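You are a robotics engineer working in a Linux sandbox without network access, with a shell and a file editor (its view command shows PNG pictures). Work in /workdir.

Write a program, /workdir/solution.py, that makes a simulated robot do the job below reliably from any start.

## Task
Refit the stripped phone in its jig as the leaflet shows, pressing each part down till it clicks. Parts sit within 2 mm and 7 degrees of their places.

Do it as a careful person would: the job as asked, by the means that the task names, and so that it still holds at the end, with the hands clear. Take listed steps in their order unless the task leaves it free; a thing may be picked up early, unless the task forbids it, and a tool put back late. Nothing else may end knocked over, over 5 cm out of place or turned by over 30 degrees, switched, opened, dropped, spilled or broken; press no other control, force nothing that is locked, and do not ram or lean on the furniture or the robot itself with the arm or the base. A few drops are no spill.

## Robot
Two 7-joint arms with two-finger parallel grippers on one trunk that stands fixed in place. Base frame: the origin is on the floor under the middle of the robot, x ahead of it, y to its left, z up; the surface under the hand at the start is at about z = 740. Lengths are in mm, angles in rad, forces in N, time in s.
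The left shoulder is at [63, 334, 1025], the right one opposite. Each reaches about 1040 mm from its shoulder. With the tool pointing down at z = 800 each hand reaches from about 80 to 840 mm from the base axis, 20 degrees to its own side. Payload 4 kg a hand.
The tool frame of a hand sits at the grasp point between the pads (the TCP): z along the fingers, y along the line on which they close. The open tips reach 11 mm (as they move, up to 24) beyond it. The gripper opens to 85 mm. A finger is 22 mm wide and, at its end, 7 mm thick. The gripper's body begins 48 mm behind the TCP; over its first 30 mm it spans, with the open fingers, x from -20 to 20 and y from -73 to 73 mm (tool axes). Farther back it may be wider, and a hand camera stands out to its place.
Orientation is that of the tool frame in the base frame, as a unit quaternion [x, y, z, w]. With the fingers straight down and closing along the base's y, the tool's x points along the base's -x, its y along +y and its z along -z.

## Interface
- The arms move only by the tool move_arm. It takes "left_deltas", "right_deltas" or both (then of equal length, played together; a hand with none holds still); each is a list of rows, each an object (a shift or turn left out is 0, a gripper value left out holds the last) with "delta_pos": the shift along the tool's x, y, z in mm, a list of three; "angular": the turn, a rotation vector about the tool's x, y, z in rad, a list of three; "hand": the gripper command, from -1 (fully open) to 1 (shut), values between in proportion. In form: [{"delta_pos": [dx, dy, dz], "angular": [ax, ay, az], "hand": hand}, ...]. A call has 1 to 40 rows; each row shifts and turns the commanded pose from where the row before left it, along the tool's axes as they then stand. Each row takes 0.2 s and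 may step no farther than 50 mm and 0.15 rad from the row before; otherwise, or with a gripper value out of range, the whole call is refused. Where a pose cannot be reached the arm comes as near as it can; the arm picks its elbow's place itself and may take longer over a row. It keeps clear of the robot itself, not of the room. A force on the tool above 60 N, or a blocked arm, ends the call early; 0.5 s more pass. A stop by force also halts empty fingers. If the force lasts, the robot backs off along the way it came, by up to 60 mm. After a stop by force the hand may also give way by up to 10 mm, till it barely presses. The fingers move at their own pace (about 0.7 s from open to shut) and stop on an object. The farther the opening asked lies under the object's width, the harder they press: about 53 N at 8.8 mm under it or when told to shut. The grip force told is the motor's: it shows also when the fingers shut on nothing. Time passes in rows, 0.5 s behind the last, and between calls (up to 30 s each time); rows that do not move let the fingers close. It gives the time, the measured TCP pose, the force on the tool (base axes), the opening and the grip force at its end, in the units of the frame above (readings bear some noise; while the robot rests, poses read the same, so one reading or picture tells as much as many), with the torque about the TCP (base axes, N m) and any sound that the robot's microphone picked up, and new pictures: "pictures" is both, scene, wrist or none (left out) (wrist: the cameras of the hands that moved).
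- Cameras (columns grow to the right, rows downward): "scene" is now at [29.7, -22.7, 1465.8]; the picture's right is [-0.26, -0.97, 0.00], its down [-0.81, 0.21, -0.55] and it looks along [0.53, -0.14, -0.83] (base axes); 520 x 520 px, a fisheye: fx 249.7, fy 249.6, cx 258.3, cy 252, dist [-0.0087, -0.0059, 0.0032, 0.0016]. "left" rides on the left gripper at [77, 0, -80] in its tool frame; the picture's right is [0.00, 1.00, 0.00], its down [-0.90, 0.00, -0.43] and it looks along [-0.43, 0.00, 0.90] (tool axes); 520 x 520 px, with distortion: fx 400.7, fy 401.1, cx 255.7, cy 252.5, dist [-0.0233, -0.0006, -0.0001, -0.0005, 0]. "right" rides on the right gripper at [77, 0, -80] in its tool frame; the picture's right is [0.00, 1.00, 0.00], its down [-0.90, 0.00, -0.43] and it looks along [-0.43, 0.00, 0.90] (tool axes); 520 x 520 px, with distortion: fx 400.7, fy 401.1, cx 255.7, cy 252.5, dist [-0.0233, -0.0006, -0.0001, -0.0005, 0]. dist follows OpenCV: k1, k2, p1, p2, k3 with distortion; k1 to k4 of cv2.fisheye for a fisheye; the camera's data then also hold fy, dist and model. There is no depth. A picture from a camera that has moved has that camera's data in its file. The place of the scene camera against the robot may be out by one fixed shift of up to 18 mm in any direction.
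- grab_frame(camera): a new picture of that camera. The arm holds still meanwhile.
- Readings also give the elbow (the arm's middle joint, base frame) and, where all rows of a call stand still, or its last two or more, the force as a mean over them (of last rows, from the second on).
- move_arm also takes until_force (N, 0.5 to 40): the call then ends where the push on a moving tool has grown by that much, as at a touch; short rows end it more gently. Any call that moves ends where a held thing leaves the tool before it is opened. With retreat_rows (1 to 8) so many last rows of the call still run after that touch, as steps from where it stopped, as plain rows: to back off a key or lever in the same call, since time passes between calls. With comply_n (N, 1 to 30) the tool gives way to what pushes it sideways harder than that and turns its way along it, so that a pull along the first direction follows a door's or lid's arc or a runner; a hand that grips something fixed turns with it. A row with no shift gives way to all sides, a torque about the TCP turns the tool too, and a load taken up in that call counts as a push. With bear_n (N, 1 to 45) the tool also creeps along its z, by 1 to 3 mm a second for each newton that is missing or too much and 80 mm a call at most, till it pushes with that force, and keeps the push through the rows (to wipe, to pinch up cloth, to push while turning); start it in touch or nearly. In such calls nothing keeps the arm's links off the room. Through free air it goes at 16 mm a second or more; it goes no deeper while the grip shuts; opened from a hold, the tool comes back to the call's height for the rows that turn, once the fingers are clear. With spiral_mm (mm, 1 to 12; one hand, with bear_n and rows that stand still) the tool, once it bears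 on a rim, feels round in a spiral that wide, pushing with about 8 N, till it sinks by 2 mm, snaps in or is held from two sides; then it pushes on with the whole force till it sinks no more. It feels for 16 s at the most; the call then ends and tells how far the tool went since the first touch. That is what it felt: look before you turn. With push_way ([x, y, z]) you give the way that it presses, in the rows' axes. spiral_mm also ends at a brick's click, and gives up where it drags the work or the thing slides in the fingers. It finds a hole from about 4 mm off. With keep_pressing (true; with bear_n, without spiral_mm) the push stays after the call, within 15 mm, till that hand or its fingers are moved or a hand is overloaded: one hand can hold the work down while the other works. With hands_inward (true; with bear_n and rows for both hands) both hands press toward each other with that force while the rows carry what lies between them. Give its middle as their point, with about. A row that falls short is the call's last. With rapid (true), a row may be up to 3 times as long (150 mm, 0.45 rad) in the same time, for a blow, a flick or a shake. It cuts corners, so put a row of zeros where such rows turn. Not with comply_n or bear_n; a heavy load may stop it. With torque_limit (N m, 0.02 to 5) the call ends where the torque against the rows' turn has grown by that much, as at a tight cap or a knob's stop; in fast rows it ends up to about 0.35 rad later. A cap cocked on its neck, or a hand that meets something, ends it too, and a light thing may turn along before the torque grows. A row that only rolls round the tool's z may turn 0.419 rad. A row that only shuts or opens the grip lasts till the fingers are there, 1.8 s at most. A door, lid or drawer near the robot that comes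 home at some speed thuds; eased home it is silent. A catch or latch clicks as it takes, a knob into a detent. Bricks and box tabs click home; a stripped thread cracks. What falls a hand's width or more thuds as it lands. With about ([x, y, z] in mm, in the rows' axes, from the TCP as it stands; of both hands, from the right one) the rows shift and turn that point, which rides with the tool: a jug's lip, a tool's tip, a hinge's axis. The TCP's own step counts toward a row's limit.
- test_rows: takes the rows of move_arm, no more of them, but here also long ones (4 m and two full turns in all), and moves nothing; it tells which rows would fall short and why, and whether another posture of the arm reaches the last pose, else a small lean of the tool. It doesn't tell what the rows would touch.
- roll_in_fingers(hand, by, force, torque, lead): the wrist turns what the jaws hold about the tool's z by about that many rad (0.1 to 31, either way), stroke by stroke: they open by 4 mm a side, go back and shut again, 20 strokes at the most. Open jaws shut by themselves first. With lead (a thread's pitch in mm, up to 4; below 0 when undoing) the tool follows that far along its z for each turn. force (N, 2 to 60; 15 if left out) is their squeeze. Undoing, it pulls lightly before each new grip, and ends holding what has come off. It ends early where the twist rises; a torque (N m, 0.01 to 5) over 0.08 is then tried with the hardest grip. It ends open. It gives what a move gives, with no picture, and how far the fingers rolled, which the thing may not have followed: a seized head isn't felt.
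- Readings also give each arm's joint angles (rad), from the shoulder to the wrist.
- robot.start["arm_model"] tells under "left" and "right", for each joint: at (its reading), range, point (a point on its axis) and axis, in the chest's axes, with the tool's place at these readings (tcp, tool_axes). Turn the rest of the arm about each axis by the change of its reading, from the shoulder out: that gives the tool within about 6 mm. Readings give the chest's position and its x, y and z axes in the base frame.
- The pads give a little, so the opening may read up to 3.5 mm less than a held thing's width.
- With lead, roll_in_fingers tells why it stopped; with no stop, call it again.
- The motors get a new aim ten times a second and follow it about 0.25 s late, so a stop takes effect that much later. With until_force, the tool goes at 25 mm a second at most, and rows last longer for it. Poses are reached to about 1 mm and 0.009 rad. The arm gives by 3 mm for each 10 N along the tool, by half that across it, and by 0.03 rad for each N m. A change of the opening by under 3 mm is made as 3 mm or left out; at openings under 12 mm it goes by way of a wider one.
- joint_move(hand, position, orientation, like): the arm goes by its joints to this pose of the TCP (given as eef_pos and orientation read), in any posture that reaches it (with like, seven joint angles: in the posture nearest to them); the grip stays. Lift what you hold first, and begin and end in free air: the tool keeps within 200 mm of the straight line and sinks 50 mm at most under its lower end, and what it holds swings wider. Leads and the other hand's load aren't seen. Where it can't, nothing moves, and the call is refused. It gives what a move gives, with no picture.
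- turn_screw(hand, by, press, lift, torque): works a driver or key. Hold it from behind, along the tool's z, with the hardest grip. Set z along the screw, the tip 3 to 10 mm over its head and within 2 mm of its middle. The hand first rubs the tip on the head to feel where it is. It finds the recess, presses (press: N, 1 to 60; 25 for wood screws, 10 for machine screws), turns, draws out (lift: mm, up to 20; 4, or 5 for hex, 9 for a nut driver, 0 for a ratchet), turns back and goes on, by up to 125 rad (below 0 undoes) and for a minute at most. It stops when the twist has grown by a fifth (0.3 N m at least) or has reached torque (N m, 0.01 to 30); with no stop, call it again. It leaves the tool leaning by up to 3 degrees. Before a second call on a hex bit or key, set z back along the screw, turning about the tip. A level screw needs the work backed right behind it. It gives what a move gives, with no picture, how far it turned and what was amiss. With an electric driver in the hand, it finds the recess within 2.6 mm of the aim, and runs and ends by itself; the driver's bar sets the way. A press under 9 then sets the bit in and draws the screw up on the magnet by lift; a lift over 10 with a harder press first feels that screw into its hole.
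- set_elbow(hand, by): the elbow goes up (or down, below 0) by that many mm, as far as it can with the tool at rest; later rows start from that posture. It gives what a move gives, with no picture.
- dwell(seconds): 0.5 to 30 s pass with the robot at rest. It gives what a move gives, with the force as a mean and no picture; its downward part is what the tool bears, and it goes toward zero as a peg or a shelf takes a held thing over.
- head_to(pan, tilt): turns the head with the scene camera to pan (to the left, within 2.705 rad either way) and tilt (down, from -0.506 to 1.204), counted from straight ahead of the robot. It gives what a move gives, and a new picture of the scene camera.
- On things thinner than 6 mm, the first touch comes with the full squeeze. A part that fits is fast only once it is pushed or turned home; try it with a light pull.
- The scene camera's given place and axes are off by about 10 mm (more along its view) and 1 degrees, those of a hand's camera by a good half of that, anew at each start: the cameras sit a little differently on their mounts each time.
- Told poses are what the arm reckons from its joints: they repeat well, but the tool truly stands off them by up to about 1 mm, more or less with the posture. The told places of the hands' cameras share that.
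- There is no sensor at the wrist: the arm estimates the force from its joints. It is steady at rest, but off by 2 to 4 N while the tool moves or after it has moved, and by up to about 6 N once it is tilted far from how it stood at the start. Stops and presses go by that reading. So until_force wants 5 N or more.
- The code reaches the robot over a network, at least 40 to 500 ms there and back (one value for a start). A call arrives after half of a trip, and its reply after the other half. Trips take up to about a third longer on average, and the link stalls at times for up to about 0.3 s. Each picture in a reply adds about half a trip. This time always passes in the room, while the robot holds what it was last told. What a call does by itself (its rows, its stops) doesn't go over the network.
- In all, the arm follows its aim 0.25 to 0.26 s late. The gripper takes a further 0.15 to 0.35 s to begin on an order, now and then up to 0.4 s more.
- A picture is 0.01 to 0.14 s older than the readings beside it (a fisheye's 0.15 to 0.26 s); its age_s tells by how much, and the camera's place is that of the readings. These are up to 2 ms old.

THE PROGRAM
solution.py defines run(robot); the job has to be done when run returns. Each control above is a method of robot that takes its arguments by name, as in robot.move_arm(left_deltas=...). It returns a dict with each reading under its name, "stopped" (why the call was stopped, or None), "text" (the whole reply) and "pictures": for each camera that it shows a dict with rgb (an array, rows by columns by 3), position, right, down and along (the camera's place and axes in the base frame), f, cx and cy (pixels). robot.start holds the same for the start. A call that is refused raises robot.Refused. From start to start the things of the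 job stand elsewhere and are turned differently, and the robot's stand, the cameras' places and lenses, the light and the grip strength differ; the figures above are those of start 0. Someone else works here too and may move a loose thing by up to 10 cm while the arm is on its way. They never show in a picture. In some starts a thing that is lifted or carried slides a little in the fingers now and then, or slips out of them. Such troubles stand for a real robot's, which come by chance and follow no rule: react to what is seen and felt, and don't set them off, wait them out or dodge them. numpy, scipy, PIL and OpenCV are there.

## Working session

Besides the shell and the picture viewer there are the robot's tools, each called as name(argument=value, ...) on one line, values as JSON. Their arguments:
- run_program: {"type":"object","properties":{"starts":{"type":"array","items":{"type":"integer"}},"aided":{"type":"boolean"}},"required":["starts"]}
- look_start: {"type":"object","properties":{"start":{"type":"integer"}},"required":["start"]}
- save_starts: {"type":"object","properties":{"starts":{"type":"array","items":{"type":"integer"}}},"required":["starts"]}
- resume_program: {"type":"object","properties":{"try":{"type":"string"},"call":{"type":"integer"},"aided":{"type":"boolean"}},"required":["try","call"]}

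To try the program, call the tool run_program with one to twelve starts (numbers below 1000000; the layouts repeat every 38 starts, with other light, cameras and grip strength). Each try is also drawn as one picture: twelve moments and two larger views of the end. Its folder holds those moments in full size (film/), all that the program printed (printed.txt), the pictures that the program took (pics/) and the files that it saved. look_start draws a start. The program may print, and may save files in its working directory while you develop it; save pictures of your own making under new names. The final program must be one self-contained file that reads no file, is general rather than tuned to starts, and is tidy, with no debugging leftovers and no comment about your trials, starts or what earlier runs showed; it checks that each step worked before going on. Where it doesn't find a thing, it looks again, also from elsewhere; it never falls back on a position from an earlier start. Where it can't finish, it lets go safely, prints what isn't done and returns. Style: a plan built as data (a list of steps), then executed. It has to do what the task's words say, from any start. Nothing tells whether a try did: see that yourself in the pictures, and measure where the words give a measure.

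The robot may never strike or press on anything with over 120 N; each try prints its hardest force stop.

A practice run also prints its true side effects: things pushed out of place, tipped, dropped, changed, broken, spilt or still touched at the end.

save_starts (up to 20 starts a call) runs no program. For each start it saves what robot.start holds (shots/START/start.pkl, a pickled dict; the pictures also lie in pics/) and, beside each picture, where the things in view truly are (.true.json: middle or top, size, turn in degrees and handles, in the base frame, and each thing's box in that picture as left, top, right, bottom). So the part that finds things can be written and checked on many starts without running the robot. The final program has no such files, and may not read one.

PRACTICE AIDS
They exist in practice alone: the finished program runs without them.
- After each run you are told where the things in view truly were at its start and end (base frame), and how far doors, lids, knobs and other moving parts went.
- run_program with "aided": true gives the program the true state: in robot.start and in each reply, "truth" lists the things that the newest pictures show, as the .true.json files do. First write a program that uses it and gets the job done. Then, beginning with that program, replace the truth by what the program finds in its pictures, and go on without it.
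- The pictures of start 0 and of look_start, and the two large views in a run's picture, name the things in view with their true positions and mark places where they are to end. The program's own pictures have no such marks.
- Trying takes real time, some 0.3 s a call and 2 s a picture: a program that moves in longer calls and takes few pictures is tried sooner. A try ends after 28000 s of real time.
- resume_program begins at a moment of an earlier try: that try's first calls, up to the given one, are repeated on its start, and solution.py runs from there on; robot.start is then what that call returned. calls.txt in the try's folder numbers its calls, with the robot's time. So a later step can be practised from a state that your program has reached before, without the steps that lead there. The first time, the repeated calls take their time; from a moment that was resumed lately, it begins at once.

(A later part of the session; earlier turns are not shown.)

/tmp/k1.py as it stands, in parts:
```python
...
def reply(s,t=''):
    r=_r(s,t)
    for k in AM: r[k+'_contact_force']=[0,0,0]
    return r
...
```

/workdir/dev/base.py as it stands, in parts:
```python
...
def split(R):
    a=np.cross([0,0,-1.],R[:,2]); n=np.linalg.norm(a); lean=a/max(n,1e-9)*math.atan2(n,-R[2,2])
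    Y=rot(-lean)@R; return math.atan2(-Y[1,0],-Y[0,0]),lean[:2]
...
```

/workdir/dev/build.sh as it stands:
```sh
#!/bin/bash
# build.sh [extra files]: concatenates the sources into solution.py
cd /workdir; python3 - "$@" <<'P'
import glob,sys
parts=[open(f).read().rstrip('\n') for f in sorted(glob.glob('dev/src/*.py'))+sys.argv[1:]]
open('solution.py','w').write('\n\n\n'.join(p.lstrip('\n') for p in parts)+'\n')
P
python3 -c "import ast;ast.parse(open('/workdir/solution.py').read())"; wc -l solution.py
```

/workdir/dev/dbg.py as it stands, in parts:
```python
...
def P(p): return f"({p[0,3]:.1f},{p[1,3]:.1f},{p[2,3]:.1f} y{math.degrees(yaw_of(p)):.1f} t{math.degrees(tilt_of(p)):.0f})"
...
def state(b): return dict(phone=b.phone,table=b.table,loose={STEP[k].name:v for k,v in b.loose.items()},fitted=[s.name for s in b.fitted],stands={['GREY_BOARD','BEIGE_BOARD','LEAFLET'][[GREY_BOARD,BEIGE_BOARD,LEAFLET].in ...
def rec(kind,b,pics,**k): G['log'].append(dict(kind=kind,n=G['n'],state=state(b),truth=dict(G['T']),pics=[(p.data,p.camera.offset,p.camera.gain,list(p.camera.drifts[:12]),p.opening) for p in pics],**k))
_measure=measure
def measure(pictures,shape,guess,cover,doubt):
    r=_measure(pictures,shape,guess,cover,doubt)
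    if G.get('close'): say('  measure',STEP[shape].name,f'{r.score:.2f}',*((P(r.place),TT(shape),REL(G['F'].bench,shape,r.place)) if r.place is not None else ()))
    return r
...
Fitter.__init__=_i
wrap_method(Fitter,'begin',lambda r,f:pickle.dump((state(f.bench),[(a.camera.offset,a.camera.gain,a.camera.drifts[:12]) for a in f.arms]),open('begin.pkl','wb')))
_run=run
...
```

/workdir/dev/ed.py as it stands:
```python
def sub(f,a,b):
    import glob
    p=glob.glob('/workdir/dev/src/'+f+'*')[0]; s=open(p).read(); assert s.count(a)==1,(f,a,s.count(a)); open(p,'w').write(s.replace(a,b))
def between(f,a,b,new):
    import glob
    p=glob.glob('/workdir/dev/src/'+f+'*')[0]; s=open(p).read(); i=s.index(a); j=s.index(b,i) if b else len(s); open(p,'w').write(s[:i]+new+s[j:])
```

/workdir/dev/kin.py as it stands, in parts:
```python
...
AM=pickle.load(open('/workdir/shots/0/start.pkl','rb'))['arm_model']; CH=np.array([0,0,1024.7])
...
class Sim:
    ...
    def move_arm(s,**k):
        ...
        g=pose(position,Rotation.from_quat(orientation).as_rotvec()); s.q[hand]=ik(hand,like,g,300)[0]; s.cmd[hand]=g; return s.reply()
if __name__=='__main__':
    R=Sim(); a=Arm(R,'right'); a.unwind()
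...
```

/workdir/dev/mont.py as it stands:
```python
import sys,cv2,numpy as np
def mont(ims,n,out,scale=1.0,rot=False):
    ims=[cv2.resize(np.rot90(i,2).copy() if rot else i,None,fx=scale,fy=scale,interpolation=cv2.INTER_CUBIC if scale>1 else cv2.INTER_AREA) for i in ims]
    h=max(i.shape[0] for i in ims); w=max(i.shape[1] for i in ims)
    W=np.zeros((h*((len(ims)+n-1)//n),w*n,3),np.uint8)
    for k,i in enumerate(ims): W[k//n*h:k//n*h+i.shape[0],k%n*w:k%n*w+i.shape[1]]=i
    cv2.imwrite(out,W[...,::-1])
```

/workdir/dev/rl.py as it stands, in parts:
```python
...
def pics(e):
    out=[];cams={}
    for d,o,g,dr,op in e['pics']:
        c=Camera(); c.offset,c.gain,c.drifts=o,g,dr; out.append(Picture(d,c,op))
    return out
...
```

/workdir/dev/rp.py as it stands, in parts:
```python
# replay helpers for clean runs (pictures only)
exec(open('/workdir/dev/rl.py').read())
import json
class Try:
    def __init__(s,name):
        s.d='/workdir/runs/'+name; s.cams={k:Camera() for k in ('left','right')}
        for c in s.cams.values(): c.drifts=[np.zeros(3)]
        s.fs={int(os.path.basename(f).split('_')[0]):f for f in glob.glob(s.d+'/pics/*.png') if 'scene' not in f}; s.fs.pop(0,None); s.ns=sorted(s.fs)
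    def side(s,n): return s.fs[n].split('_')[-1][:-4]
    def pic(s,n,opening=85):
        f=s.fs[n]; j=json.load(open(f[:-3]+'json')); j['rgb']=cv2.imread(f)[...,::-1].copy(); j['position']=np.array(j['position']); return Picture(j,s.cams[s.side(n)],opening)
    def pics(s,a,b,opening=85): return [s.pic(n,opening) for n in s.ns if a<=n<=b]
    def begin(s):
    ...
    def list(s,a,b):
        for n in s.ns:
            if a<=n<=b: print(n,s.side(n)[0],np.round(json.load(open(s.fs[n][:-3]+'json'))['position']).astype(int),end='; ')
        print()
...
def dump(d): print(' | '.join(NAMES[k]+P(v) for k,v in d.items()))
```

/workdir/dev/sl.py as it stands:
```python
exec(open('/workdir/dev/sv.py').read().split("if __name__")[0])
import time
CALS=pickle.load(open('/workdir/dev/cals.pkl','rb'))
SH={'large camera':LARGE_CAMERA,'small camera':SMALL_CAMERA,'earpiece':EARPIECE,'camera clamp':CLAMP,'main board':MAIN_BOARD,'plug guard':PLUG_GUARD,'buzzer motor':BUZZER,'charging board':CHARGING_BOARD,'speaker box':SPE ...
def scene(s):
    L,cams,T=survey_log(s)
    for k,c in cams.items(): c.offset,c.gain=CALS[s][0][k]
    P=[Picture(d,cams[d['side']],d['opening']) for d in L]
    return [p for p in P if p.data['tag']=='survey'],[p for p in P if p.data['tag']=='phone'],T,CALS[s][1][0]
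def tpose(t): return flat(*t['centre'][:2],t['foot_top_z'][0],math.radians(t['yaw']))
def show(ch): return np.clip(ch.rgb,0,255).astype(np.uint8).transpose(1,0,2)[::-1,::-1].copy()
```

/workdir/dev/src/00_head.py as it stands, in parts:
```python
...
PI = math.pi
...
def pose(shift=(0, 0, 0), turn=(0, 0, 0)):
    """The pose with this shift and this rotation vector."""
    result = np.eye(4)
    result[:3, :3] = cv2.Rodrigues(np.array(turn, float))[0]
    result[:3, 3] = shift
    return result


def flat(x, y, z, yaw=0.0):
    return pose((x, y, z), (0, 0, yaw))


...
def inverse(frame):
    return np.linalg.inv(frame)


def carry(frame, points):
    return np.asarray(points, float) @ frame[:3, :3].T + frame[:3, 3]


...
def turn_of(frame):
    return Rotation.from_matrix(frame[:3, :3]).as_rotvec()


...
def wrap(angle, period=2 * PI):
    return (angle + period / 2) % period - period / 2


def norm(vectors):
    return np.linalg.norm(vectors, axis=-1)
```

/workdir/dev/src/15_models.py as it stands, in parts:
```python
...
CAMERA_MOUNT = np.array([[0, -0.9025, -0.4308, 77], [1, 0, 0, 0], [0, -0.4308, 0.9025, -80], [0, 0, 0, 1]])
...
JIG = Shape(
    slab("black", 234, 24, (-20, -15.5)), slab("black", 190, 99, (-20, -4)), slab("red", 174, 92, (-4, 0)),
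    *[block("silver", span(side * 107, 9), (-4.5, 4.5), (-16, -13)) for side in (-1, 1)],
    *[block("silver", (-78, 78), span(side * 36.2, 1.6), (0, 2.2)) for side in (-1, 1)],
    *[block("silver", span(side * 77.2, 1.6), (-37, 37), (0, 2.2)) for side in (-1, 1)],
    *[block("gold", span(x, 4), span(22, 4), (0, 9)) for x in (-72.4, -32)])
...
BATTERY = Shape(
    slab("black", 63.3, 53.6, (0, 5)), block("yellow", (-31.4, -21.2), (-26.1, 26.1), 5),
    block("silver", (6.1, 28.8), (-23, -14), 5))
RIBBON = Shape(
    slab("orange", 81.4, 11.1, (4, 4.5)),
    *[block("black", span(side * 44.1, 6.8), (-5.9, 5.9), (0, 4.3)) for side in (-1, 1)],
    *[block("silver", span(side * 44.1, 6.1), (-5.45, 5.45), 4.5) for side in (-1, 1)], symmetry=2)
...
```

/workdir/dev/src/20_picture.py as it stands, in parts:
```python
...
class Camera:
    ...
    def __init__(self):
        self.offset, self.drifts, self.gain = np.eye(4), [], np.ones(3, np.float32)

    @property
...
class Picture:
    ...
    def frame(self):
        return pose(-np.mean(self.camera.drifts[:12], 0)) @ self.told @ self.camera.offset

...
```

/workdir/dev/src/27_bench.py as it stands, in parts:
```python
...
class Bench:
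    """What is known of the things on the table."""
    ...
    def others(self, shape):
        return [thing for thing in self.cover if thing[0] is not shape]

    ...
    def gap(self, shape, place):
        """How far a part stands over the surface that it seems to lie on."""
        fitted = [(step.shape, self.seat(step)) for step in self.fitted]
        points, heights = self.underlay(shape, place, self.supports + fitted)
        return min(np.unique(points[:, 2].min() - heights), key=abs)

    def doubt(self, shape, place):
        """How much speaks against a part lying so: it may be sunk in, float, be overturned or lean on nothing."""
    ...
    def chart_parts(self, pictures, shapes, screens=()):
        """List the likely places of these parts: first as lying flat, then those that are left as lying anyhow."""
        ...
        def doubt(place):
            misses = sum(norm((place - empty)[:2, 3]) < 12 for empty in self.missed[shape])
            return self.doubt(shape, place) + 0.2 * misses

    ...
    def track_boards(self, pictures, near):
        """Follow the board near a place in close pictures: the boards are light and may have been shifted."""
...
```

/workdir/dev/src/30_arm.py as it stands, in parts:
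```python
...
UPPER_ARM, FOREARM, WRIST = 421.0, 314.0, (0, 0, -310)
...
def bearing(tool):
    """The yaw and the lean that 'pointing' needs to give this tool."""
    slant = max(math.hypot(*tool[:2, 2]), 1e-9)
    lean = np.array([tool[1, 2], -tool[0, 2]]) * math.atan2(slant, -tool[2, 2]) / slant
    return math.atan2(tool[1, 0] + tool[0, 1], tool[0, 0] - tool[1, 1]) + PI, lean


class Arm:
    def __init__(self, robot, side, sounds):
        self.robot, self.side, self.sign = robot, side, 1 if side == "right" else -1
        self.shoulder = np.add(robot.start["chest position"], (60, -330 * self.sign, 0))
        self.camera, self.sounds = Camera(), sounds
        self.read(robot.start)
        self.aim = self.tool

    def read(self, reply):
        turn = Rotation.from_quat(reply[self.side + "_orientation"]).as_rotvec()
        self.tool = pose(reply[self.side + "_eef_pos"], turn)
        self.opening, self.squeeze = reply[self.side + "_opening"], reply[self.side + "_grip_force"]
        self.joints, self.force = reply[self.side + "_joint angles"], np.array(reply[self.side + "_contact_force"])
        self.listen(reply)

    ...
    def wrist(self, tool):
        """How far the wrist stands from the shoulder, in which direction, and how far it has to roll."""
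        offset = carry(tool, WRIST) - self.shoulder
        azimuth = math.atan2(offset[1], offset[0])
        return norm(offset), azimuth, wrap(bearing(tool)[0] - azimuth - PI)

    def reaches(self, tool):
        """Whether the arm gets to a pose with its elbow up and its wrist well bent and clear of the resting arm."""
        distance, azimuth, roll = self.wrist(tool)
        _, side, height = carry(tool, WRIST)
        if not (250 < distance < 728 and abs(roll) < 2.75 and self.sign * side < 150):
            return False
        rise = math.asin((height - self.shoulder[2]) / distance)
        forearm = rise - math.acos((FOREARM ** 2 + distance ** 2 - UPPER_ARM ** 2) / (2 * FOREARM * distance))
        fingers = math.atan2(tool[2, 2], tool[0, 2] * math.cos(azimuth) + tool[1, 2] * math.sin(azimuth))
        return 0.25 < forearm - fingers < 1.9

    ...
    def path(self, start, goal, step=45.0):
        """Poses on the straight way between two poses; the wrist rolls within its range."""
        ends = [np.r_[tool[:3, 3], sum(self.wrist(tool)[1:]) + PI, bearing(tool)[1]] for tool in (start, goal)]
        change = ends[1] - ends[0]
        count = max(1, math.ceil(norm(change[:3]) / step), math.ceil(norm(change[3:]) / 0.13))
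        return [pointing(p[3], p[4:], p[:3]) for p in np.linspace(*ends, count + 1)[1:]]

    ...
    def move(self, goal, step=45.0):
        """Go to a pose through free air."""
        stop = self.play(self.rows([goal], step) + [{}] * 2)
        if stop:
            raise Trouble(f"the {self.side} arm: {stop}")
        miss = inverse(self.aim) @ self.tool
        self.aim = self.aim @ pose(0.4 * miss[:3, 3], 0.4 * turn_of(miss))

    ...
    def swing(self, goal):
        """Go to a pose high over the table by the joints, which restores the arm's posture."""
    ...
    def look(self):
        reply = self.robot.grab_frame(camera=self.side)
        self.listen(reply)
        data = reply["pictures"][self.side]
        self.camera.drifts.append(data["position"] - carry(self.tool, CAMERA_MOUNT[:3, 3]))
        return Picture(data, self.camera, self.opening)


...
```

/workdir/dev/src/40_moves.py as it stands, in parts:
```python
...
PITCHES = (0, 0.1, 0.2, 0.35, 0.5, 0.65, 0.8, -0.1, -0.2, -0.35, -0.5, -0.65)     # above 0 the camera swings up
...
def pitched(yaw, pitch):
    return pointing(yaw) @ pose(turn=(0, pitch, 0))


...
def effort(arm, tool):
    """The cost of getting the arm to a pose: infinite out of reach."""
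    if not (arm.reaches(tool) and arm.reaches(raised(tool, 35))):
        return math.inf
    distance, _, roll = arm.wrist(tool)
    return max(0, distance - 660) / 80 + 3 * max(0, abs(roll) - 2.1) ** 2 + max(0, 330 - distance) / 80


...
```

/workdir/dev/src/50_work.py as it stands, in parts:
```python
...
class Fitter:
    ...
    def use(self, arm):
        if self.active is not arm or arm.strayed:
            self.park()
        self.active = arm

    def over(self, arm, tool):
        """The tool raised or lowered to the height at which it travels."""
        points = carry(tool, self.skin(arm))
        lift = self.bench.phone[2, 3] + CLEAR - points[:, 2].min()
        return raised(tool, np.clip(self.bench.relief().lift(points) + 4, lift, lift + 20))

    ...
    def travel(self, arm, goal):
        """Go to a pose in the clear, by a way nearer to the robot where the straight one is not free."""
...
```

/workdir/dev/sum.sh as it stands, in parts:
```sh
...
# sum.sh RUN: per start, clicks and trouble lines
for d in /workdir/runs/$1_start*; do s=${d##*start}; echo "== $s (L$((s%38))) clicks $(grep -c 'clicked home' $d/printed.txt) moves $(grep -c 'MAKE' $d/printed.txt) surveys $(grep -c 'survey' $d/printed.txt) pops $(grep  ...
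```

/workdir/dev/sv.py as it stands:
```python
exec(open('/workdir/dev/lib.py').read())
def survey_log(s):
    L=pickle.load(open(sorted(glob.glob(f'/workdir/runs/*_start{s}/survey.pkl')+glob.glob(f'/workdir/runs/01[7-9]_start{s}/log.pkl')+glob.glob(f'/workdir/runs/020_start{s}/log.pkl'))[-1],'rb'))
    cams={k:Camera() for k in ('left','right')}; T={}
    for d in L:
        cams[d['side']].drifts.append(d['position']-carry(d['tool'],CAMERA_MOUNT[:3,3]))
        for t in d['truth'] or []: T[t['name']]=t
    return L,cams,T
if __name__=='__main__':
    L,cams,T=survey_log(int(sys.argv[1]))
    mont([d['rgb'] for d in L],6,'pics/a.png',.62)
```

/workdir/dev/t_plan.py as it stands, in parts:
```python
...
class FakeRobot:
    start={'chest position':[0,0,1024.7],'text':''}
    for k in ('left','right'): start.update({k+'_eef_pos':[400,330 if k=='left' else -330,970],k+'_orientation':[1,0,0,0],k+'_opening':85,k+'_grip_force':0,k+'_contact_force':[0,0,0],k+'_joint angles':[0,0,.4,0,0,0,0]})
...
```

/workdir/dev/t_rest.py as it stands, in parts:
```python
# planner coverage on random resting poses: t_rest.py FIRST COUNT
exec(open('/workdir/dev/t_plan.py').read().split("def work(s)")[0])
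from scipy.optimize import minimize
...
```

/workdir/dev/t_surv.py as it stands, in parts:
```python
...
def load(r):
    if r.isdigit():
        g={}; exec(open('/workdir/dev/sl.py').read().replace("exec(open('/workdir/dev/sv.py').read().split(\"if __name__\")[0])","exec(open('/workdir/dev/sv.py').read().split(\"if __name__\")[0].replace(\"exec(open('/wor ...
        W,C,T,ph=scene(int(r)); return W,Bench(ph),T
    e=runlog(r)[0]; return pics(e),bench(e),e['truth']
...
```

```bash
cd /workdir; sed -n 40,70p dev/base.py | cut -c1-260; cat > /tmp/r.py <<'E'
exec(open('/workdir/dev/lib.py').read())
for f in sorted(glob.glob('/workdir/runs/0[01]*_start*/*.pkl'))[:14]:
    try: L=pickle.load(open(f,'rb'))
    except Exception as e: print(f,'x'); continue
    e=L[0] if isinstance(L,list) and L else None
    print(f[14:],type(L).__name__,len(L),list(e.keys())[:24] if isinstance(e,dict) else type(e).__name__)
E
python3 /tmp/r.py | cut -c1-330
```

```text
        rows=s.rows(pos, s.aim[1] if R is None else R, step, turn)
        if hand is not None: rows[0]['hand']=hand
        return s.play(rows, **kw)
    def home(s,p,R):
        p=np.array(p,float); w=p-s.sh
        s.r=s.robot.joint_move(hand=s.side,position=p.tolist(),orientation=Rot.from_matrix(R).as_quat().tolist(),like=[s.sg*math.atan2(w[1],w[0]),0.3,0,1.7,0,1.2,s.sg*s.j7(p,R)])
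        s.aim=(p,R); s.st('home'); print(s.r[s.side+'_joint angles'])
    def grip(s,w): return s.play([{'hand':float(np.clip(1-w/42.5,-1,1))}])
    def snap(s, tag=None):
        r = s.robot.grab_frame(camera=s.side)
        p = dict(r['pictures'][s.side]); p['tcp'] = s.pos; p['R'] = s.R; p['tag'] = tag; p['side']=s.side; p['truth']=r.get('truth'); p['opening']=s.r[s.side+'_opening']
        s.log.append(p)
        return p
    def look(s, target, dist, R, tag=None, **kw):
        cam = np.array([77., 0, -80]); al = np.array([-0.43, 0, 0.903])
        pos = np.array(target, float) - R @ (cam + al*dist)
        if s.reach(pos,R)>728 or abs(s.j7(pos,R))>2.75: print('skip',tag); return
        rows=s.rows(pos,R); s.play(rows+[{}]*2)
        return s.snap(tag)
    def st(A,tag):
        r=A.r;s=A.side
        print(tag,A.pos,'err',(A.pos-A.aim[0]).round(1),(Rot.from_matrix(A.R@A.aim[1].T).as_rotvec()*1000).round(0),'e',r[s+'_elbow'],'j7',r[s+'_joint angles'][6],'F',r[s+'_contact_force'],'op',r[s+'_opening'],r[s+'_grip_force'],'t',r['time'],(r['stopped'] or 
004_start8/log_e1.pkl list 13 ['position', 'right', 'down', 'along', 'f', 'cx', 'cy', 'fy', 'dist', 'model', 'age_s', 'rgb', 'tcp', 'R', 'tag', 'side', 'truth']
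005_start8/log_e2.pkl list 20 ['position', 'right', 'down', 'along', 'f', 'cx', 'cy', 'fy', 'dist', 'model', 'age_s', 'rgb', 'tcp', 'R', 'tag', 'side', 'truth']
006_start8/log.pkl list 39 ['position', 'right', 'down', 'along', 'f', 'cx', 'cy', 'fy', 'dist', 'model', 'age_s', 'rgb', 'tcp', 'R', 'tag', 'side', 'truth']
007_start23/log.pkl list 55 ['position', 'right', 'down', 'along', 'f', 'cx', 'cy', 'fy', 'dist', 'model', 'age_s', 'rgb', 'tcp', 'R', 'tag', 'side', 'truth', 'opening']
008_start23/log.pkl list 36 ['position', 'right', 'down', 'along', 'f', 'cx', 'cy', 'fy', 'dist', 'model', 'age_s', 'rgb', 'tcp', 'R', 'tag', 'side', 'truth', 'opening']
010_start25/log.pkl list 27 ['position', 'right', 'down', 'along', 'f', 'cx', 'cy', 'fy', 'dist', 'model', 'age_s', 'rgb', 'tcp', 'R', 'tag', 'side', 'truth', 'opening']
011_start25/log.pkl list 4 ['position', 'right', 'down', 'along', 'f', 'cx', 'cy', 'fy', 'dist', 'model', 'age_s', 'rgb', 'tcp', 'R', 'tag', 'side', 'truth', 'opening']
012_start25/log.pkl list 36 ['position', 'right', 'down', 'along', 'f', 'cx', 'cy', 'fy', 'dist', 'model', 'age_s', 'rgb', 'tcp', 'R', 'tag', 'side', 'truth', 'opening']
013_start25/log.pkl list 15 ['position', 'right', 'down', 'along', 'f', 'cx', 'cy', 'fy', 'dist', 'model', 'age_s', 'rgb', 'tcp', 'R', 'tag', 'side', 'truth', 'opening']
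014_start25/log.pkl list 20 ['position', 'right', 'down', 'along', 'f', 'cx', 'cy', 'fy', 'dist', 'model', 'age_s', 'rgb', 'tcp', 'R', 'tag', 'side', 'truth', 'opening']
016_start25/log.pkl list 45 ['tag', 'aim', 'tcp', 'R', 'tcp2', 'cam', 'C', 'j', 'keys']
017_start0/log.pkl list 18 ['position', 'right', 'down', 'along', 'f', 'cx', 'cy', 'fy', 'dist', 'model', 'age_s', 'rgb', 'side', 'tool', 'opening', 'tag', 'truth']
017_start15/log.pkl list 18 ['position', 'right', 'down', 'along', 'f', 'cx', 'cy', 'fy', 'dist', 'model', 'age_s', 'rgb', 'side', 'tool', 'opening', 'tag', 'truth']
017_start20/log.pkl list 18 ['position', 'right', 'down', 'along', 'f', 'cx', 'cy', 'fy', 'dist', 'model', 'age_s', 'rgb', 'side', 'tool', 'opening', 'tag', 'truth']
```

```bash
cd /workdir; cat > /tmp/r.py <<'E'
exec(open('/workdir/dev/lib.py').read())
for f,s in (('006_start8',8),('007_start23',23),('008_start23',23),('010_start25',25),('012_start25',25),('014_start25',25)):
    L=pickle.load(open(f'/workdir/runs/{f}/log.pkl','rb')); r=pickle.load(open(f'/workdir/shots/{s}/start.pkl','rb'))
    for k in ('right','left'):
        E=[(e['R'],e['position']-e['tcp']-e['R']@CAMERA_MOUNT[:3,3]) for e in L if e['side']==k]
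        if len(E)<12: continue
        R0=Rotation.from_quat(r[k+'_orientation']).as_matrix(); d0=r['pictures'][k]['position']-np.array(r[k+'_eef_pos'])-R0@CAMERA_MOUNT[:3,3]
        A=np.concatenate([np.c_[np.eye(3),R] for R,d in E]); y=np.concatenate([d for R,d in E]); x=np.linalg.solve(A.T@A+np.diag([.05,.05,.5,.005,.005,.005]),A.T@y)
        D=np.array([d for R,d in E]); print(f,k,len(E),'mean',D.mean(0),'sd',D.std(0),'start',d0,'| b,m',x,'res',(y-A@x).reshape(-1,3).std(0),'yaw sd',np.std([R[0,0] for R,d in E]).round(2))
E
python3 /tmp/r.py
```

```text
006_start8 right 39 mean [ 0.32  1.45 -0.19] sd [0.22 0.21 0.3 ] start [ 0.66  1.35 -0.15] | b,m [ 0.32  1.47 -0.02 -0.03 -0.08  0.17] res [0.22 0.2  0.3 ] yaw sd 0.73
007_start23 right 28 mean [ 0.43 -1.47 -0.2 ] sd [0.22 0.19 0.15] start [ 0.6 -1.4 -0.2] | b,m [ 0.44 -1.51 -0.15 -0.1  -0.04  0.09] res [0.19 0.16 0.18] yaw sd 0.48
007_start23 left 27 mean [-1.46  0.93  0.19] sd [0.2  0.19 0.17] start [-1.3  1.   0.1] | b,m [-1.53  1.27  0.33 -0.33 -0.11  0.19] res [0.17 0.18 0.17] yaw sd 0.22
008_start23 left 25 mean [-1.5   1.05  0.02] sd [0.22 0.18 0.16] start [-1.3  1.   0.1] | b,m [-1.48  1.05  0.05 -0.09 -0.01  0.04] res [0.21 0.16 0.16] yaw sd 0.56
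010_start25 left 21 mean [-1.4  -0.9  -1.64] sd [0.45 0.76 0.12] start [-0.1  -0.85 -1.6 ] | b,m [-1.08 -0.98 -0.02 -0.9  -0.03  1.62] res [0.2  0.18 0.12] yaw sd 0.45
012_start25 right 29 mean [1.3  0.09 0.01] sd [0.22 0.21 0.46] start [ 1.36 -0.05 -0.15] | b,m [ 1.24  0.1  -0.03  0.05  0.09 -0.05] res [0.21 0.21 0.46] yaw sd 0.52
```

```bash
cd /workdir; cp -r dev/src dev/src_v7; cat > /tmp/e.py <<'E'
exec(open('/workdir/dev/ed.py').read())
sub('20','''        self.offset, self.drifts, self.gain = np.eye(4), [], np.ones(3, np.float32)
''','''        self.offset, self.gain = np.eye(4), np.ones(3, np.float32)
        self.weights, self.sums = np.diag([0.03, 0.03, 0.4, 0.005, 0.005, 0.005]), np.zeros(6)

    def corrected(self, told, tool):
        """A told place less the shifts, one in the base's axes and one in the tool's, that part it from the mount."""
        axes = np.c_[np.eye(3), tool[:3, :3]]
        self.weights += axes.T @ axes
        self.sums += axes.T @ (told - carry(tool, CAMERA_MOUNT[:3, 3]))
        return told - axes @ np.linalg.solve(self.weights, self.sums)
''')
sub('20','return pose(-np.mean(self.camera.drifts[:12], 0)) @ self.told @ self.camera.offset','return self.told @ self.camera.offset')
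sub('30','''        data = reply["pictures"][self.side]
        self.camera.drifts.append(data["position"] - carry(self.tool, CAMERA_MOUNT[:3, 3]))
        return Picture(data, self.camera, self.opening)
''','''        return self.picture(reply)

    def picture(self, reply):
        data = reply["pictures"][self.side]
        position = self.camera.corrected(data["position"], self.tool)
        return Picture({**data, "position": position}, self.camera, self.opening)
''')
sub('30','''        self.aim = self.tool

    def read(''','''        self.aim = self.tool
        self.picture(robot.start)     # shows the camera how its told place is off with the wrist turned the other way

    def read(''')
E
python3 /tmp/e.py
python3 - <<'E'
import re
def r(f,a,b):
    s=open(f).read(); assert a in s,(f,a); open(f,'w').write(s.replace(a,b))
r('/workdir/dev/dbg.py','list(p.camera.drifts[:12])','[np.zeros(3)]')
r('/workdir/dev/dbg.py','a.camera.drifts[:12]','np.linalg.solve(a.camera.weights,a.camera.sums)')
r('/workdir/dev/rl.py',"c.offset,c.gain,c.drifts=o,g,dr; out.append(Picture(d,c,op))","c.offset,c.gain=o,g; out.append(Picture({**d,'position':d['position']-np.mean(dr,0)},c,op))")
r('/workdir/dev/rp.py',"        for c in s.cams.values(): c.drifts=[np.zeros(3)]\n","        s.m={k:np.zeros(3) for k in s.cams}\n")
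r('/workdir/dev/rp.py',"j['position']=np.array(j['position']);","j['position']=np.array(j['position'])-np.c_[j['right'],j['down'],j['along']]@s.m[s.side(n)];")
r('/workdir/dev/t_plan.py',"start={'chest position':[0,0,1024.7],'text':''}","start={'chest position':[0,0,1024.7],'text':'','pictures':pickle.load(open('/workdir/shots/0/start.pkl','rb'))['pictures']}")
r('/workdir/dev/sv.py',"        cams[d['side']].drifts.append(d['position']-carry(d['tool'],CAMERA_MOUNT[:3,3]))\n","        d['position']=cams[d['side']].corrected(d['position'],d['tool'])\n")
E
rm runs/039_start308/cal.pkl; cat > /tmp/r.py <<'E'
exec(open('/workdir/dev/rp.py').read())
T=Try('039_start308'); T.m['right']=np.array([0,-4.5,0]); b,P0=T.begin(); print(P(b.phone)); b.chart_parts(P0,[BATTERY,RIBBON],[(JIG,b.phone)]); dump(b.loose); g=b.loose[BATTERY]
for a,c,o in ((569,571,62.6),(602,604,62.6),(608,610,72.3),(660,662,62.6)):
    Ps=T.pics(a,c,o); b.track_boards(Ps,g); dump(b.stands)
    f=measure(Ps,BATTERY,g,b.others(BATTERY),lambda p:b.doubt(BATTERY,p)); print(a,round(f.score,2),P(f.place),'doubt',b.doubt(BATTERY,f.place),'gap',b.gap(BATTERY,f.place))
E
python3 /tmp/r.py
```

```text
(676.3,45.1,759.9 y-90.0 t0)
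ribbon(684.2,-204.3,751.9 y106.5 t0) | battery(612.7,-194.8,750.3 y-73.8 t0)
leaflet(812.0,-54.0,739.9 y-91.4 t0) | grey(643.0,331.8,739.9 y-84.2 t0) | beige(603.7,-229.5,739.9 y-73.4 t0)
569 0.65 (613.1,-195.6,750.4 y-73.3 t0) doubt 0.0 gap -1.461656108872944
leaflet(812.0,-54.0,739.9 y-91.4 t0) | grey(643.0,331.8,739.9 y-84.2 t0) | beige(603.8,-228.7,739.9 y-73.4 t0)
602 0.72 (613.0,-194.3,750.6 y-73.3 t0) doubt 0.0 gap -1.3032641111609564
leaflet(812.0,-54.0,739.9 y-91.4 t0) | grey(643.0,331.8,739.9 y-84.2 t0) | beige(604.6,-229.3,739.9 y-73.4 t0)
608 0.62 (612.4,-194.9,750.5 y-73.4 t0) doubt 0.0 gap -1.3898536700783097
leaflet(812.0,-54.0,739.9 y-91.4 t0) | grey(643.0,331.8,739.9 y-84.2 t0) | beige(603.7,-229.1,739.9 y-73.3 t0)
660 0.6 (612.9,-194.5,750.0 y-73.4 t0) doubt 0.0 gap -1.8802265035847086
```

```bash
cd /workdir; cat > dev/k_path.py <<'E'
src=open('/workdir/dev/kin.py').read().split("if __name__")[0]; exec(src)
_r=Sim.reply; PICS=pickle.load(open('/workdir/shots/0/start.pkl','rb'))['pictures']
def reply(s,t=''):
    r=_r(s,t); r['pictures']=PICS
    for k in AM: r[k+'_contact_force']=[0,0,0]
    return r
Sim.reply=reply
from multiprocessing import Pool
def work(seed):
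    g=np.random.default_rng(seed); R=Sim(); f=Fitter(R); f.bench=Bench(flat(626,0,760,-PI/2)); arm=f.arms[0]; arm.swing(arm.rest); out=[]
    for i in range(int(sys.argv[1])):
        while True:
            p=g.choice(PITCHES[:7]+(0,0,0,0,0,0,.1,.2,-.1,-.2,-.35,-.5)); t=pose((g.uniform(400,800),g.uniform(-400,130),775))@pitched(g.uniform(-PI,PI),p)
            if effort(arm,t)+3*abs(p)<3.5: break
        R.worst['right']=[0,0,9,0]; tr=''
        try:
            f.use(arm); w0=R.worst['right'][0]; R.worst['right']=[0,0,9,0]; a=arm.aim; q0=R.q['right'].copy(); goal=f.over(arm,t); ok=all(arm.reaches(w) for w in arm.path(a,goal,12)); f.travel(arm,goal)
        except Trouble as e: tr=str(e)
        out.append((ok,*R.worst['right'],w0,bool(tr),q0[2]+.2*arm.wrist(a)[2],norm(turn_of(inverse(a)@goal)),norm(bearing(a)[1]),abs(p)))
    return out
if __name__=='__main__':
    A=np.array(sum(Pool(2).map(work,range(4)),[]),float)
    for ok in (1,0):
        B=A[A[:,0]==ok]
        if len(B): print('path reaches',ok,len(B),'elbow y pct',np.percentile(B[:,1],[50,90,99,100]),'>480:',(B[:,1]>480).sum(),'min j6',np.percentile(B[:,3],[0,1,10]),'trouble',B[:,6].sum())
    print('park',np.percentile(A[:,5],[50,90,99,100]),(A[:,5]>0).mean())
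    print(A[np.argsort(-A[:,1])[:12]])
E
time python3 dev/k_path.py 150
```

```text
path reaches 1 600 elbow y pct [248.58 361.72 466.75 564.18] >480: 3 min j6 [0.35 0.42 0.55] trouble 0.0
park [  0.     0.   447.11 547.13] 0.08833333333333333
[[  1.   564.18   0.29   0.71   2.44   0.     0.     0.17   0.83   0.     0.65]
 [  1.   537.78   0.08   0.75   1.87   0.     0.     0.06   0.69   0.     0.65]
 [  1.   499.86   0.33   0.88   2.28   0.     0.     0.05   1.31   0.1    0.5 ]
 [  1.   475.9    0.3    0.8    1.82   0.     0.     0.4    1.37   0.5    0.8 ]
 [  1.   473.4    0.15   0.48   1.27   0.     0.     0.15   0.5    0.     0.5 ]
 [  1.   471.33   0.49   0.88   1.81   0.     0.     0.72   2.42   0.65   0.65]
 [  1.   466.71   0.29   0.61   1.63   0.     0.     0.08   1.73   0.     0.8 ]
 [  1.   465.52   0.93   1.2    2.69   0.     0.     0.52   2.3    0.     0.65]
 [  1.   453.37   0.39   0.55   2.13   0.     0.     0.36   2.93   0.2    0.1 ]
 [  1.   452.05   0.53   0.61   1.73   0.     0.     0.11   0.66   0.65   0.35]
 [  1.   451.39   0.59   1.18   2.56   0.     0.     0.48   1.85   0.65   0.  ]
 [  1.   449.4    0.81   0.61   1.95   0.     0.     0.72   1.52   0.35   0.8 ]]
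real	0m27.586s
user	0m46.172s
sys	0m6.802s
```

```bash
cd /workdir; cat > /tmp/k2.py <<'E'
import sys; sys.argv=['x','1']
exec(open('/workdir/dev/k_path.py').read().split("from multiprocessing")[0])
exec(open('/workdir/dev/rp.py').read().split('\n',2)[2].replace("NAMES=","_N=").split('_N=')[0]); import os
T=Try('039_start308'); C={int(l.split()[0]):l.split()[3] for l in open(T.d+'/calls.txt')}
R=Sim(); f=Fitter(R); arm=f.arms[0]; arm.swing(arm.rest); last=655
for n in T.ns:
    if 655<n<930 and T.side(n)=='right':
        t=T.pic(n).told@inverse(CAMERA_MOUNT); jm=any(C[k]=='joint_move' for k in range(last,n)); R.worst['right']=[0,0,9,0]
        if jm: arm.swing(arm.rest)
        try: arm.move(t)
        except Trouble: print('X')
        y,l=bearing(t); print(n,n-last,'JM' if jm else '',t[:3,3].round(),'yaw %.2f lean %.2f'%(wrap(y),norm(l)),'wrist y %.0f'%carry(t,WRIST)[1],'elbow',fk('right',R.q['right'])[2][3].round(),'worst %.0f'%R.worst['right'][0],'j6 %.2f'%R.worst['right'][2],'j3 %.2f'%R.q['right'][2],arm.strayed); last=n
E
python3 /tmp/k2.py | awk 'NR%2==0 || /JM/'
```

```text
662 2  [ 614. -199.  791.] yaw 1.86 lean 0.01 wrist y -198 elbow [ 355. -169. 1278.] worst 169 j6 0.97 j3 0.54 False
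669 2  [ 571. -216.  796.] yaw 1.83 lean 0.00 wrist y -215 elbow [ 332. -175. 1306.] worst 175 j6 0.88 j3 0.54 False
680 11 JM [ 597. -204.  795.] yaw 1.84 lean 0.01 wrist y -204 elbow [ 344. -168. 1290.] worst 301 j6 0.89 j3 0.55 False
682 2  [ 610. -253.  795.] yaw 1.84 lean 0.01 wrist y -252 elbow [ 359. -196. 1289.] worst 196 j6 0.94 j3 0.55 False
689 2  [ 601. -206.  790.] yaw 1.83 lean 0.00 wrist y -207 elbow [ 349. -170. 1285.] worst 170 j6 0.95 j3 0.55 False
704 2  [ 618. -145.  795.] yaw 2.88 lean 0.01 wrist y -143 elbow [ 359. -182. 1281.] worst 182 j6 0.92 j3 0.30 False
711 3  [ 593. -149.  795.] yaw -2.88 lean 0.00 wrist y -148 elbow [ 353. -206. 1300.] worst 209 j6 0.85 j3 0.16 False
724 2  [ 563. -169.  795.] yaw 2.36 lean 0.01 wrist y -170 elbow [ 324. -171. 1311.] worst 171 j6 0.83 j3 0.43 False
728 2  [ 520. -134.  800.] yaw -0.78 lean 0.80 wrist y -291 elbow [ 442. -421. 1177.] worst 424 j6 1.38 j3 -0.65 True
742 14 JM [ 552. -146.  795.] yaw 1.57 lean 0.00 wrist y -146 elbow [ 307. -131. 1301.] worst 303 j6 0.87 j3 0.59 False
744 2  [ 552. -197.  796.] yaw 1.57 lean 0.01 wrist y -196 elbow [ 315. -156. 1311.] worst 156 j6 0.86 j3 0.59 False
756 12 JM [ 554. -114.  795.] yaw 2.09 lean 0.00 wrist y -114 elbow [ 309. -134. 1301.] worst 298 j6 0.86 j3 0.48 False
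758 2  [ 579. -158.  795.] yaw 2.09 lean 0.00 wrist y -158 elbow [ 330. -158. 1298.] worst 158 j6 0.90 j3 0.48 False
762 2  [ 627. -249.  795.] yaw 2.09 lean 0.00 wrist y -249 elbow [ 370. -210. 1283.] worst 210 j6 0.95 j3 0.47 False
775 2 JM [ 636. -258.  795.] yaw 2.09 lean 0.00 wrist y -258 elbow [ 376. -208. 1275.] worst 299 j6 0.93 j3 0.52 False
789 2  [ 568. -234.  796.] yaw 2.10 lean 0.10 wrist y -207 elbow [ 319. -164. 1312.] worst 164 j6 0.79 j3 0.58 False
800 2  [ 650. -224.  796.] yaw 1.31 lean 0.01 wrist y -224 elbow [ 374. -160. 1247.] worst 160 j6 1.11 j3 0.71 False
803 3 JM [ 511. -148.  797.] yaw 2.62 lean 0.20 wrist y -117 elbow [ 259. -141. 1344.] worst 299 j6 0.54 j3 0.44 False
805 2  [ 554. -173.  798.] yaw 2.62 lean 0.20 wrist y -142 elbow [ 289. -157. 1333.] worst 157 j6 0.56 j3 0.42 False
818 13 JM [ 569. -126.  795.] yaw 2.88 lean 0.00 wrist y -126 elbow [ 329. -167. 1304.] worst 297 j6 0.86 j3 0.32 False
820 2  [ 618. -140.  795.] yaw 2.88 lean 0.00 wrist y -140 elbow [ 358. -177. 1279.] worst 177 j6 0.93 j3 0.32 False
824 2 JM [ 573. -232.  797.] yaw 2.09 lean 0.11 wrist y -205 elbow [ 322. -170. 1312.] worst 300 j6 0.79 j3 0.54 False
839 15 JM [ 532. -218.  787.] yaw -2.89 lean 0.00 wrist y -218 elbow [ 327. -232. 1335.] worst 298 j6 0.71 j3 0.22 False
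841 2 JM [ 581. -205.  788.] yaw -2.89 lean 0.01 wrist y -204 elbow [ 350. -224. 1311.] worst 298 j6 0.82 j3 0.23 False
848 2  [ 581. -149.  794.] yaw -2.88 lean 0.00 wrist y -149 elbow [ 343. -194. 1305.] worst 197 j6 0.82 j3 0.24 False
```

```bash
cd /workdir; sed -i 's/        if jm: arm.swing(arm.rest)/        if jm: k=len(arm.path(arm.aim,arm.rest)); arm.move(arm.rest); print("   park rows",k,"worst %.0f"%R.worst["right"][0]); arm.swing(arm.rest); R.worst["right"]=[0,0,9,0]\n        k=len(arm.path(arm.aim,t)); print("   rows",k) if k>20 else 0/' /tmp/k2.py; python3 /tmp/k2.py | grep -A1 "rows" | cut -c1-130 | head -50; sed -n '724,745p;836,900p' runs/039_start308/calls.txt | awk '{printf "%s:%s:%s ",$1,$2,substr($4,1,1)}'; python3 - <<'E'
exec(open('/workdir/dev/rp.py').read())
T=Try('039_start308'); T.list(836,960)
E
```

```text
   park rows 11 worst 313
680 11 JM [ 597. -204.  795.] yaw 1.84 lean 0.01 wrist y -204 elbow [ 344. -168. 1290.] worst 301 j6 0.89 j3 0.55 False
--
   rows 25
726 2  [ 556. -168.  799.] yaw -0.78 lean 0.80 wrist y -325 elbow [ 449. -425. 1153.] worst 425 j6 0.88 j3 -0.63 True
--
   park rows 20 worst 420
742 14 JM [ 552. -146.  795.] yaw 1.57 lean 0.00 wrist y -146 elbow [ 307. -131. 1301.] worst 303 j6 0.87 j3 0.59 False
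--
   park rows 13 worst 313
756 12 JM [ 554. -114.  795.] yaw 2.09 lean 0.00 wrist y -114 elbow [ 309. -134. 1301.] worst 298 j6 0.86 j3 0.48 False
--
   park rows 9 worst 315
775 2 JM [ 636. -258.  795.] yaw 2.09 lean 0.00 wrist y -258 elbow [ 376. -208. 1275.] worst 299 j6 0.93 j3 0.52 False
--
   park rows 15 worst 308
803 3 JM [ 511. -148.  797.] yaw 2.62 lean 0.20 wrist y -117 elbow [ 259. -141. 1344.] worst 299 j6 0.54 j3 0.44 False
--
   park rows 7 worst 315
818 13 JM [ 569. -126.  795.] yaw 2.88 lean 0.00 wrist y -126 elbow [ 329. -167. 1304.] worst 297 j6 0.86 j3 0.32 False
--
   park rows 9 worst 308
824 2 JM [ 573. -232.  797.] yaw 2.09 lean 0.11 wrist y -205 elbow [ 322. -170. 1312.] worst 300 j6 0.79 j3 0.54 False
   park rows 9 worst 313
839 15 JM [ 532. -218.  787.] yaw -2.89 lean 0.00 wrist y -218 elbow [ 327. -232. 1335.] worst 298 j6 0.71 j3 0.22 False
   park rows 6 worst 311
841 2 JM [ 581. -205.  788.] yaw -2.89 lean 0.01 wrist y -204 elbow [ 350. -224. 1311.] worst 298 j6 0.82 j3 0.23 False
724:1580.6:m 725:1581.6:m 726:1583.3:m 727:1583.5:g 728:1585.0:m 729:1585.1:g 730:1595.2:m 731:1596.3:m 732:1602.7:m 733:1616.6:m 734:1618.4:j 735:1619.6:m 736:1620.7:m 737:1624.8:m 738:1624.9:g 739:1626.4:m 740:1626.6:g 741:1644.6:m 742:1644.8:g 743:1646.3:m 744:1646.4:g 745:1662.2:m 836:1880.0:m 837:1880.2:g 838:1889.0:m 839:1890.0:j 840:1893.3:m 841:1894.7:m 842:1897.8:m 843:1899.0:m 844:1900.2:m 845:1901.5:m 846:1902.5:m 847:1904.2:m 848:1906.2:m 849:1906.6:g 850:1908.6:m 851:1911.0:m 852:1911.2:g 853:1913.2:m 854:1914.3:m 855:1915.5:m 856:1919.6:m 857:1920.7:j 858:1921.7:m 859:1922.7:m 860:1926.5:m 861:1926.6:g 862:1928.1:m 863:1928.3:g 864:1938.4:m 865:1939.2:j 866:1940.7:m 867:1941.7:m 868:1945.4:m 869:1946.6:m 870:1947.9:m 871:1950.0:m 872:1952.0:m 873:1953.7:m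 874:1955.3:m 875:1957.4:m 876:1958.6:m 877:1963.0:m 878:1963.9:j 879:1965.5:m 880:1966.5:m 881:1970.6:m 882:1970.7:g 883:1972.3:m 884:1972.4:g 885:1977.3:m 886:1978.5:m 887:1979.8:m 888:1981.0:m 889:1982.0:m 890:1983.5:m 891:1986.5:m 892:1986.7:g 893:1988.8:m 894:1990.0:m 895:1991.3:m 896:1992.9:m 897:1993.0:g 898:1995.1:m 899:1996.7:m 900:1996.8:g 839 r [ 607 -198  867]; 841 r [ 655 -185  868]; 846 r [ 607 -143  875]; 848 r [ 655 -130  874]; 869 l [544   0 861]; 871 l [594   0 862]; 890 l [624  20 870]; 892 l [674  20 870]; 898 l [573  48 873]; 900 l [582  97 873]; 912 l [678 112 875]; 915 l [675 112 862]; 925 l [677  62 873]; 927 l [678 112 873]; 946 r [ 665 -136  885]; 948 r [651 -89 886]; 956 r [657 157 885]; 
```

```bash
cd /workdir; cat > solution.py <<'E'
def run(robot):
    r = robot.start
    print(r.get("stopped"))
    for k in ("right_eef_pos", "right_orientation", "right_joint angles", "right_elbow", "right_contact_force"):
        print(k, r.get(k))
    for by in (200,):
        r = robot.set_elbow(hand="right", by=by)
        print(r["text"][:300].split("\n")[0], r["right_eef_pos"], r["right_joint angles"], r["right_elbow"], r["time"])
    r = robot.move_arm(right_deltas=[{}] * 2)
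    print(r["right_eef_pos"], r["right_joint angles"], r["right_elbow"])
E
```

```text
(no output)
```

resume_program(try="039_start308", call=732, aided=true)

```text
start 308: the program ran to its end; ended at 1606 s after 2 calls; force stops 0; side effects: none; picture: runs/043_start308/film.png
truly, at the start (base frame, mm): large camera middle [704.0, 279.0, 755.0], turned -84.0 degrees; small camera middle [763.0, 78.0, 743.0], turned -178.0 degrees; earpiece middle [594.0, 51.0, 742.0], turned 130.0 degrees; camera clamp middle [633.0, 377.0, 755.0], turned -84.0 degrees; main board middle [535.0, -38.0, 742.0], turned -142.0 degrees; plug guard middle [889.0, 329.0, 743.0], turned -155.0 degrees; buzzer motor middle [724.0, 188.0, 742.0], turned -56.0 degrees; charging board middle [599.0, -131.0, 747.0], turned 129.0 degrees; speaker box middle [570.0, -307.0, 755.0], turned -73.0 degrees; flat battery pack middle [613.0, -195.0, 754.0], turned -73.0 degrees; ribbon link middle [685.0, -205.0, 754.0], turned -73.0 degrees; beige module board middle [604.0, -229.0, 746.0], turned -73.0 degrees; grey module board middle [643.0, 333.0, 746.0], turned -84.0 degrees; stripped phone middle [676.0, 45.0, 762.0], turned -90.0 degrees
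truly, at the end (base frame, mm): large camera middle [698.0, 105.0, 764.0], turned -92.0 degrees; small camera middle [698.0, 88.0, 763.0], turned 90.0 degrees; earpiece middle [663.0, 116.0, 763.0], turned 89.0 degrees; camera clamp middle [698.0, 98.0, 765.0], turned -91.0 degrees; main board middle [661.0, 91.0, 762.0], turned -90.0 degrees; plug guard middle [889.0, 329.0, 743.0], turned -155.0 degrees; buzzer motor middle [679.0, -15.0, 763.0], turned -90.0 degrees; flat battery pack middle [606.0, -200.0, 754.0], turned -75.0 degrees; ribbon link middle [685.0, -205.0, 754.0], turned -73.0 degrees; beige module board middle [604.0, -229.0, 746.0], turned -73.0 degrees; stripped phone middle [676.0, 46.0, 762.0], turned -90.0 degrees; grey module board middle [643.0, 333.0, 746.0], turned -84.0 degrees; refit leaflet middle [905.0, -53.0, 873.0], turned -91.0 degrees
stopped in row 25 (right hand): the arm was blocked (upper arm on something outside); the commanded pose is now the measured one
right_eef_pos [618.9, -266.7, 802.9]
right_orientation [0.608, 0.705, 0.209, -0.299]
right_joint angles [-0.511, 1.21, -0.688, 1.096, -0.052, 1.248, 1.864]
right_elbow [399.0, -528.1, 1177.1]
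right_contact_force [-1.0, 0.6, 0.2]
time: 1604.5 [618.7, -266.5, 802.9] [-0.337, 1.114, -0.244, 1.108, -0.463, 1.311, 2.114] [414.0, -459.9, 1211.9] 1604.5
[618.6, -266.5, 802.6] [-0.337, 1.115, -0.246, 1.108, -0.461, 1.311, 2.114] [414.0, -460.1, 1211.1]
```

```bash
cd /workdir; dev/build.sh; cat > /tmp/k3.py <<'E'
import sys; sys.argv=['x','1']
exec(open('/workdir/dev/k_path.py').read().split("from multiprocessing")[0])
for side in (0,1):
  g=np.random.default_rng(side); R=Sim(); f=Fitter(R); arm=f.arms[side]; A=[]
  for i in range(250):
    while True:
        p=g.choice(PITCHES); t=pose((g.uniform(400,850),arm.sign*g.uniform(-500,130),790))@pitched(g.uniform(-PI,PI),p)
        if arm.reaches(t): break
    arm.swing(arm.rest)
    try: arm.move(t)
    except Trouble: continue
    w=carry(t,WRIST); e=fk(arm.side,R.q[arm.side])[2][3]; o=-arm.sign
    A.append((o*(e[1]-arm.shoulder[1]),o*(w[1]-arm.shoulder[1]),o*(w[1]-t[1,3]),arm.sign*arm.wrist(t)[2],1))
  A=np.array(A); B=A[A[:,0]>-30]; x=np.linalg.lstsq(B[:,1:],B[:,0],rcond=None)[0]; print(x,(B[:,1:]@x-B[:,0]).std(),abs(B[:,1:]@x-B[:,0]).max(),(A[:,0]>140).mean())
E
python3 /tmp/k3.py
```

```text
1871 solution.py
[  0.45   0.25  28.23 -34.66] 14.816378755311355 40.82113144385079 0.032
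[  0.48   0.27  27.97 -35.06] 15.523155633069816 49.183849166847224 0.02
```

```bash
cd /workdir; cat > /tmp/e.py <<'E'
exec(open('/workdir/dev/ed.py').read())
sub('30','''        """Whether the arm gets to a pose with its elbow up and its wrist well bent and clear of the resting arm."""
        distance, azimuth, roll = self.wrist(tool)
        _, side, height = carry(tool, WRIST)
        if not (250 < distance < 728 and abs(roll) < 2.75 and self.sign * side < 150):
            return False
''','''        """Whether the arm gets to a pose with its elbow up and in, its wrist well bent and clear of the other arm."""
        distance, azimuth, roll = self.wrist(tool)
        _, side, height = carry(tool, WRIST)
        elbow_out = self.sign * (0.46 * (self.shoulder[1] - side) + 0.26 * (tool[1, 3] - side) + 28 * roll) - 35
        if not (250 < distance < 728 and abs(roll) < 2.75 and self.sign * side < 150 and elbow_out < 90):
            return False
''')
E
python3 /tmp/e.py; dev/build.sh; python3 dev/k_path.py 150 | head -6; python3 dev/t_plan.py 2>&1 | cut -c1-170 | grep -v "^[0-9]* [0-9]*s $"
```

```text
1872 solution.py
path reaches 1 600 elbow y pct [248.58 353.91 426.32 475.9 ] >480: 0 min j6 [0.33 0.42 0.55] trouble 0.0
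park [  0.     0.   389.94 469.43] 0.08833333333333333
[[  1.   475.9    0.3    0.8    1.82   0.     0.     0.4    1.37   0.5    0.8 ]
 [  1.   473.4    0.15   0.48   1.27   0.     0.     0.15   0.5    0.     0.5 ]
 [  1.   468.88   0.68   0.58   1.87   0.     0.     0.62   1.52   0.35   0.8 ]
 [  1.   466.71   0.29   0.61   1.63   0.     0.     0.08   1.73   0.     0.8 ]
0 12s charging: ribbon aside r 7.7 lean 0.00 p9
1 8s small ca:  seat l 4.0 lean 0.00 p5
3 15s plug gua:  seat l 5.4 lean 0.35 p9
4 16s plug gua:  seat l 5.4 lean 0.50 p9
5 13s main boa:  seat l 4.7 lean 0.20 p9
6 13s charging: ribbon aside r 6.8 lean 0.00 p9
7 14s charging:  drag r 9.0 lean 0.50 [-100.    0.]
9 10s buzzer:  seat r 3.7 lean 0.20 p9 | charging:  seat r 3.5 lean 0.00 p9
12 12s main boa:  seat l 4.8 lean 0.10 p5
13 21s earpiece:  drag l 8.3 lean 0.50 [-130.    0.] | charging: ribbon aside r 8.0 lean 0.00 p9
14 17s plug gua:  push l 26.8 lean 0.65 [ 10. -10.]
15 18s small ca:  aside l 5.4 lean 0.00 p9 | PRESS small ca 3.2 0.20 [-10.7  -0. ] | large ca:  seat r 4.9 lean 0.35 p9 | PRESS large ca 4.3 0.35 [-10.3  -0. ] | earpiece
17 9s PRESS small ca 1.6 0.00 [-3.5  0. ] | PRESS large ca 1.7 0.00 [3.5 0. ] | charging:  seat r 3.9 lean 0.00 p9
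20 23s small ca:  seat l 5.1 lean 0.35 p9 | main boa:  drag l 7.4 lean 0.50 [-100.    0.]
21 9s ribbon:  seat r 4.2 lean 0.21 p9
22 14s charging:  drag l 8.2 lean 0.20 [-13.   7.]
26 14s charging:  drag r 10.3 lean 0.65 [-113. -113.]
30 19s small ca:  seat r 5.0 lean 0.20 p9 | main boa:  drag l 9.1 lean 0.65 [-130.    0.]
31 17s small ca:  seat l 4.6 lean 0.20 p9 | buzzer: ribbon aside r 5.9 lean 0.00 p9
32 17s small ca:  seat l 5.1 lean 0.35 p9 | main boa:  drag l 8.3 lean 0.50 [-126.   34.]
```

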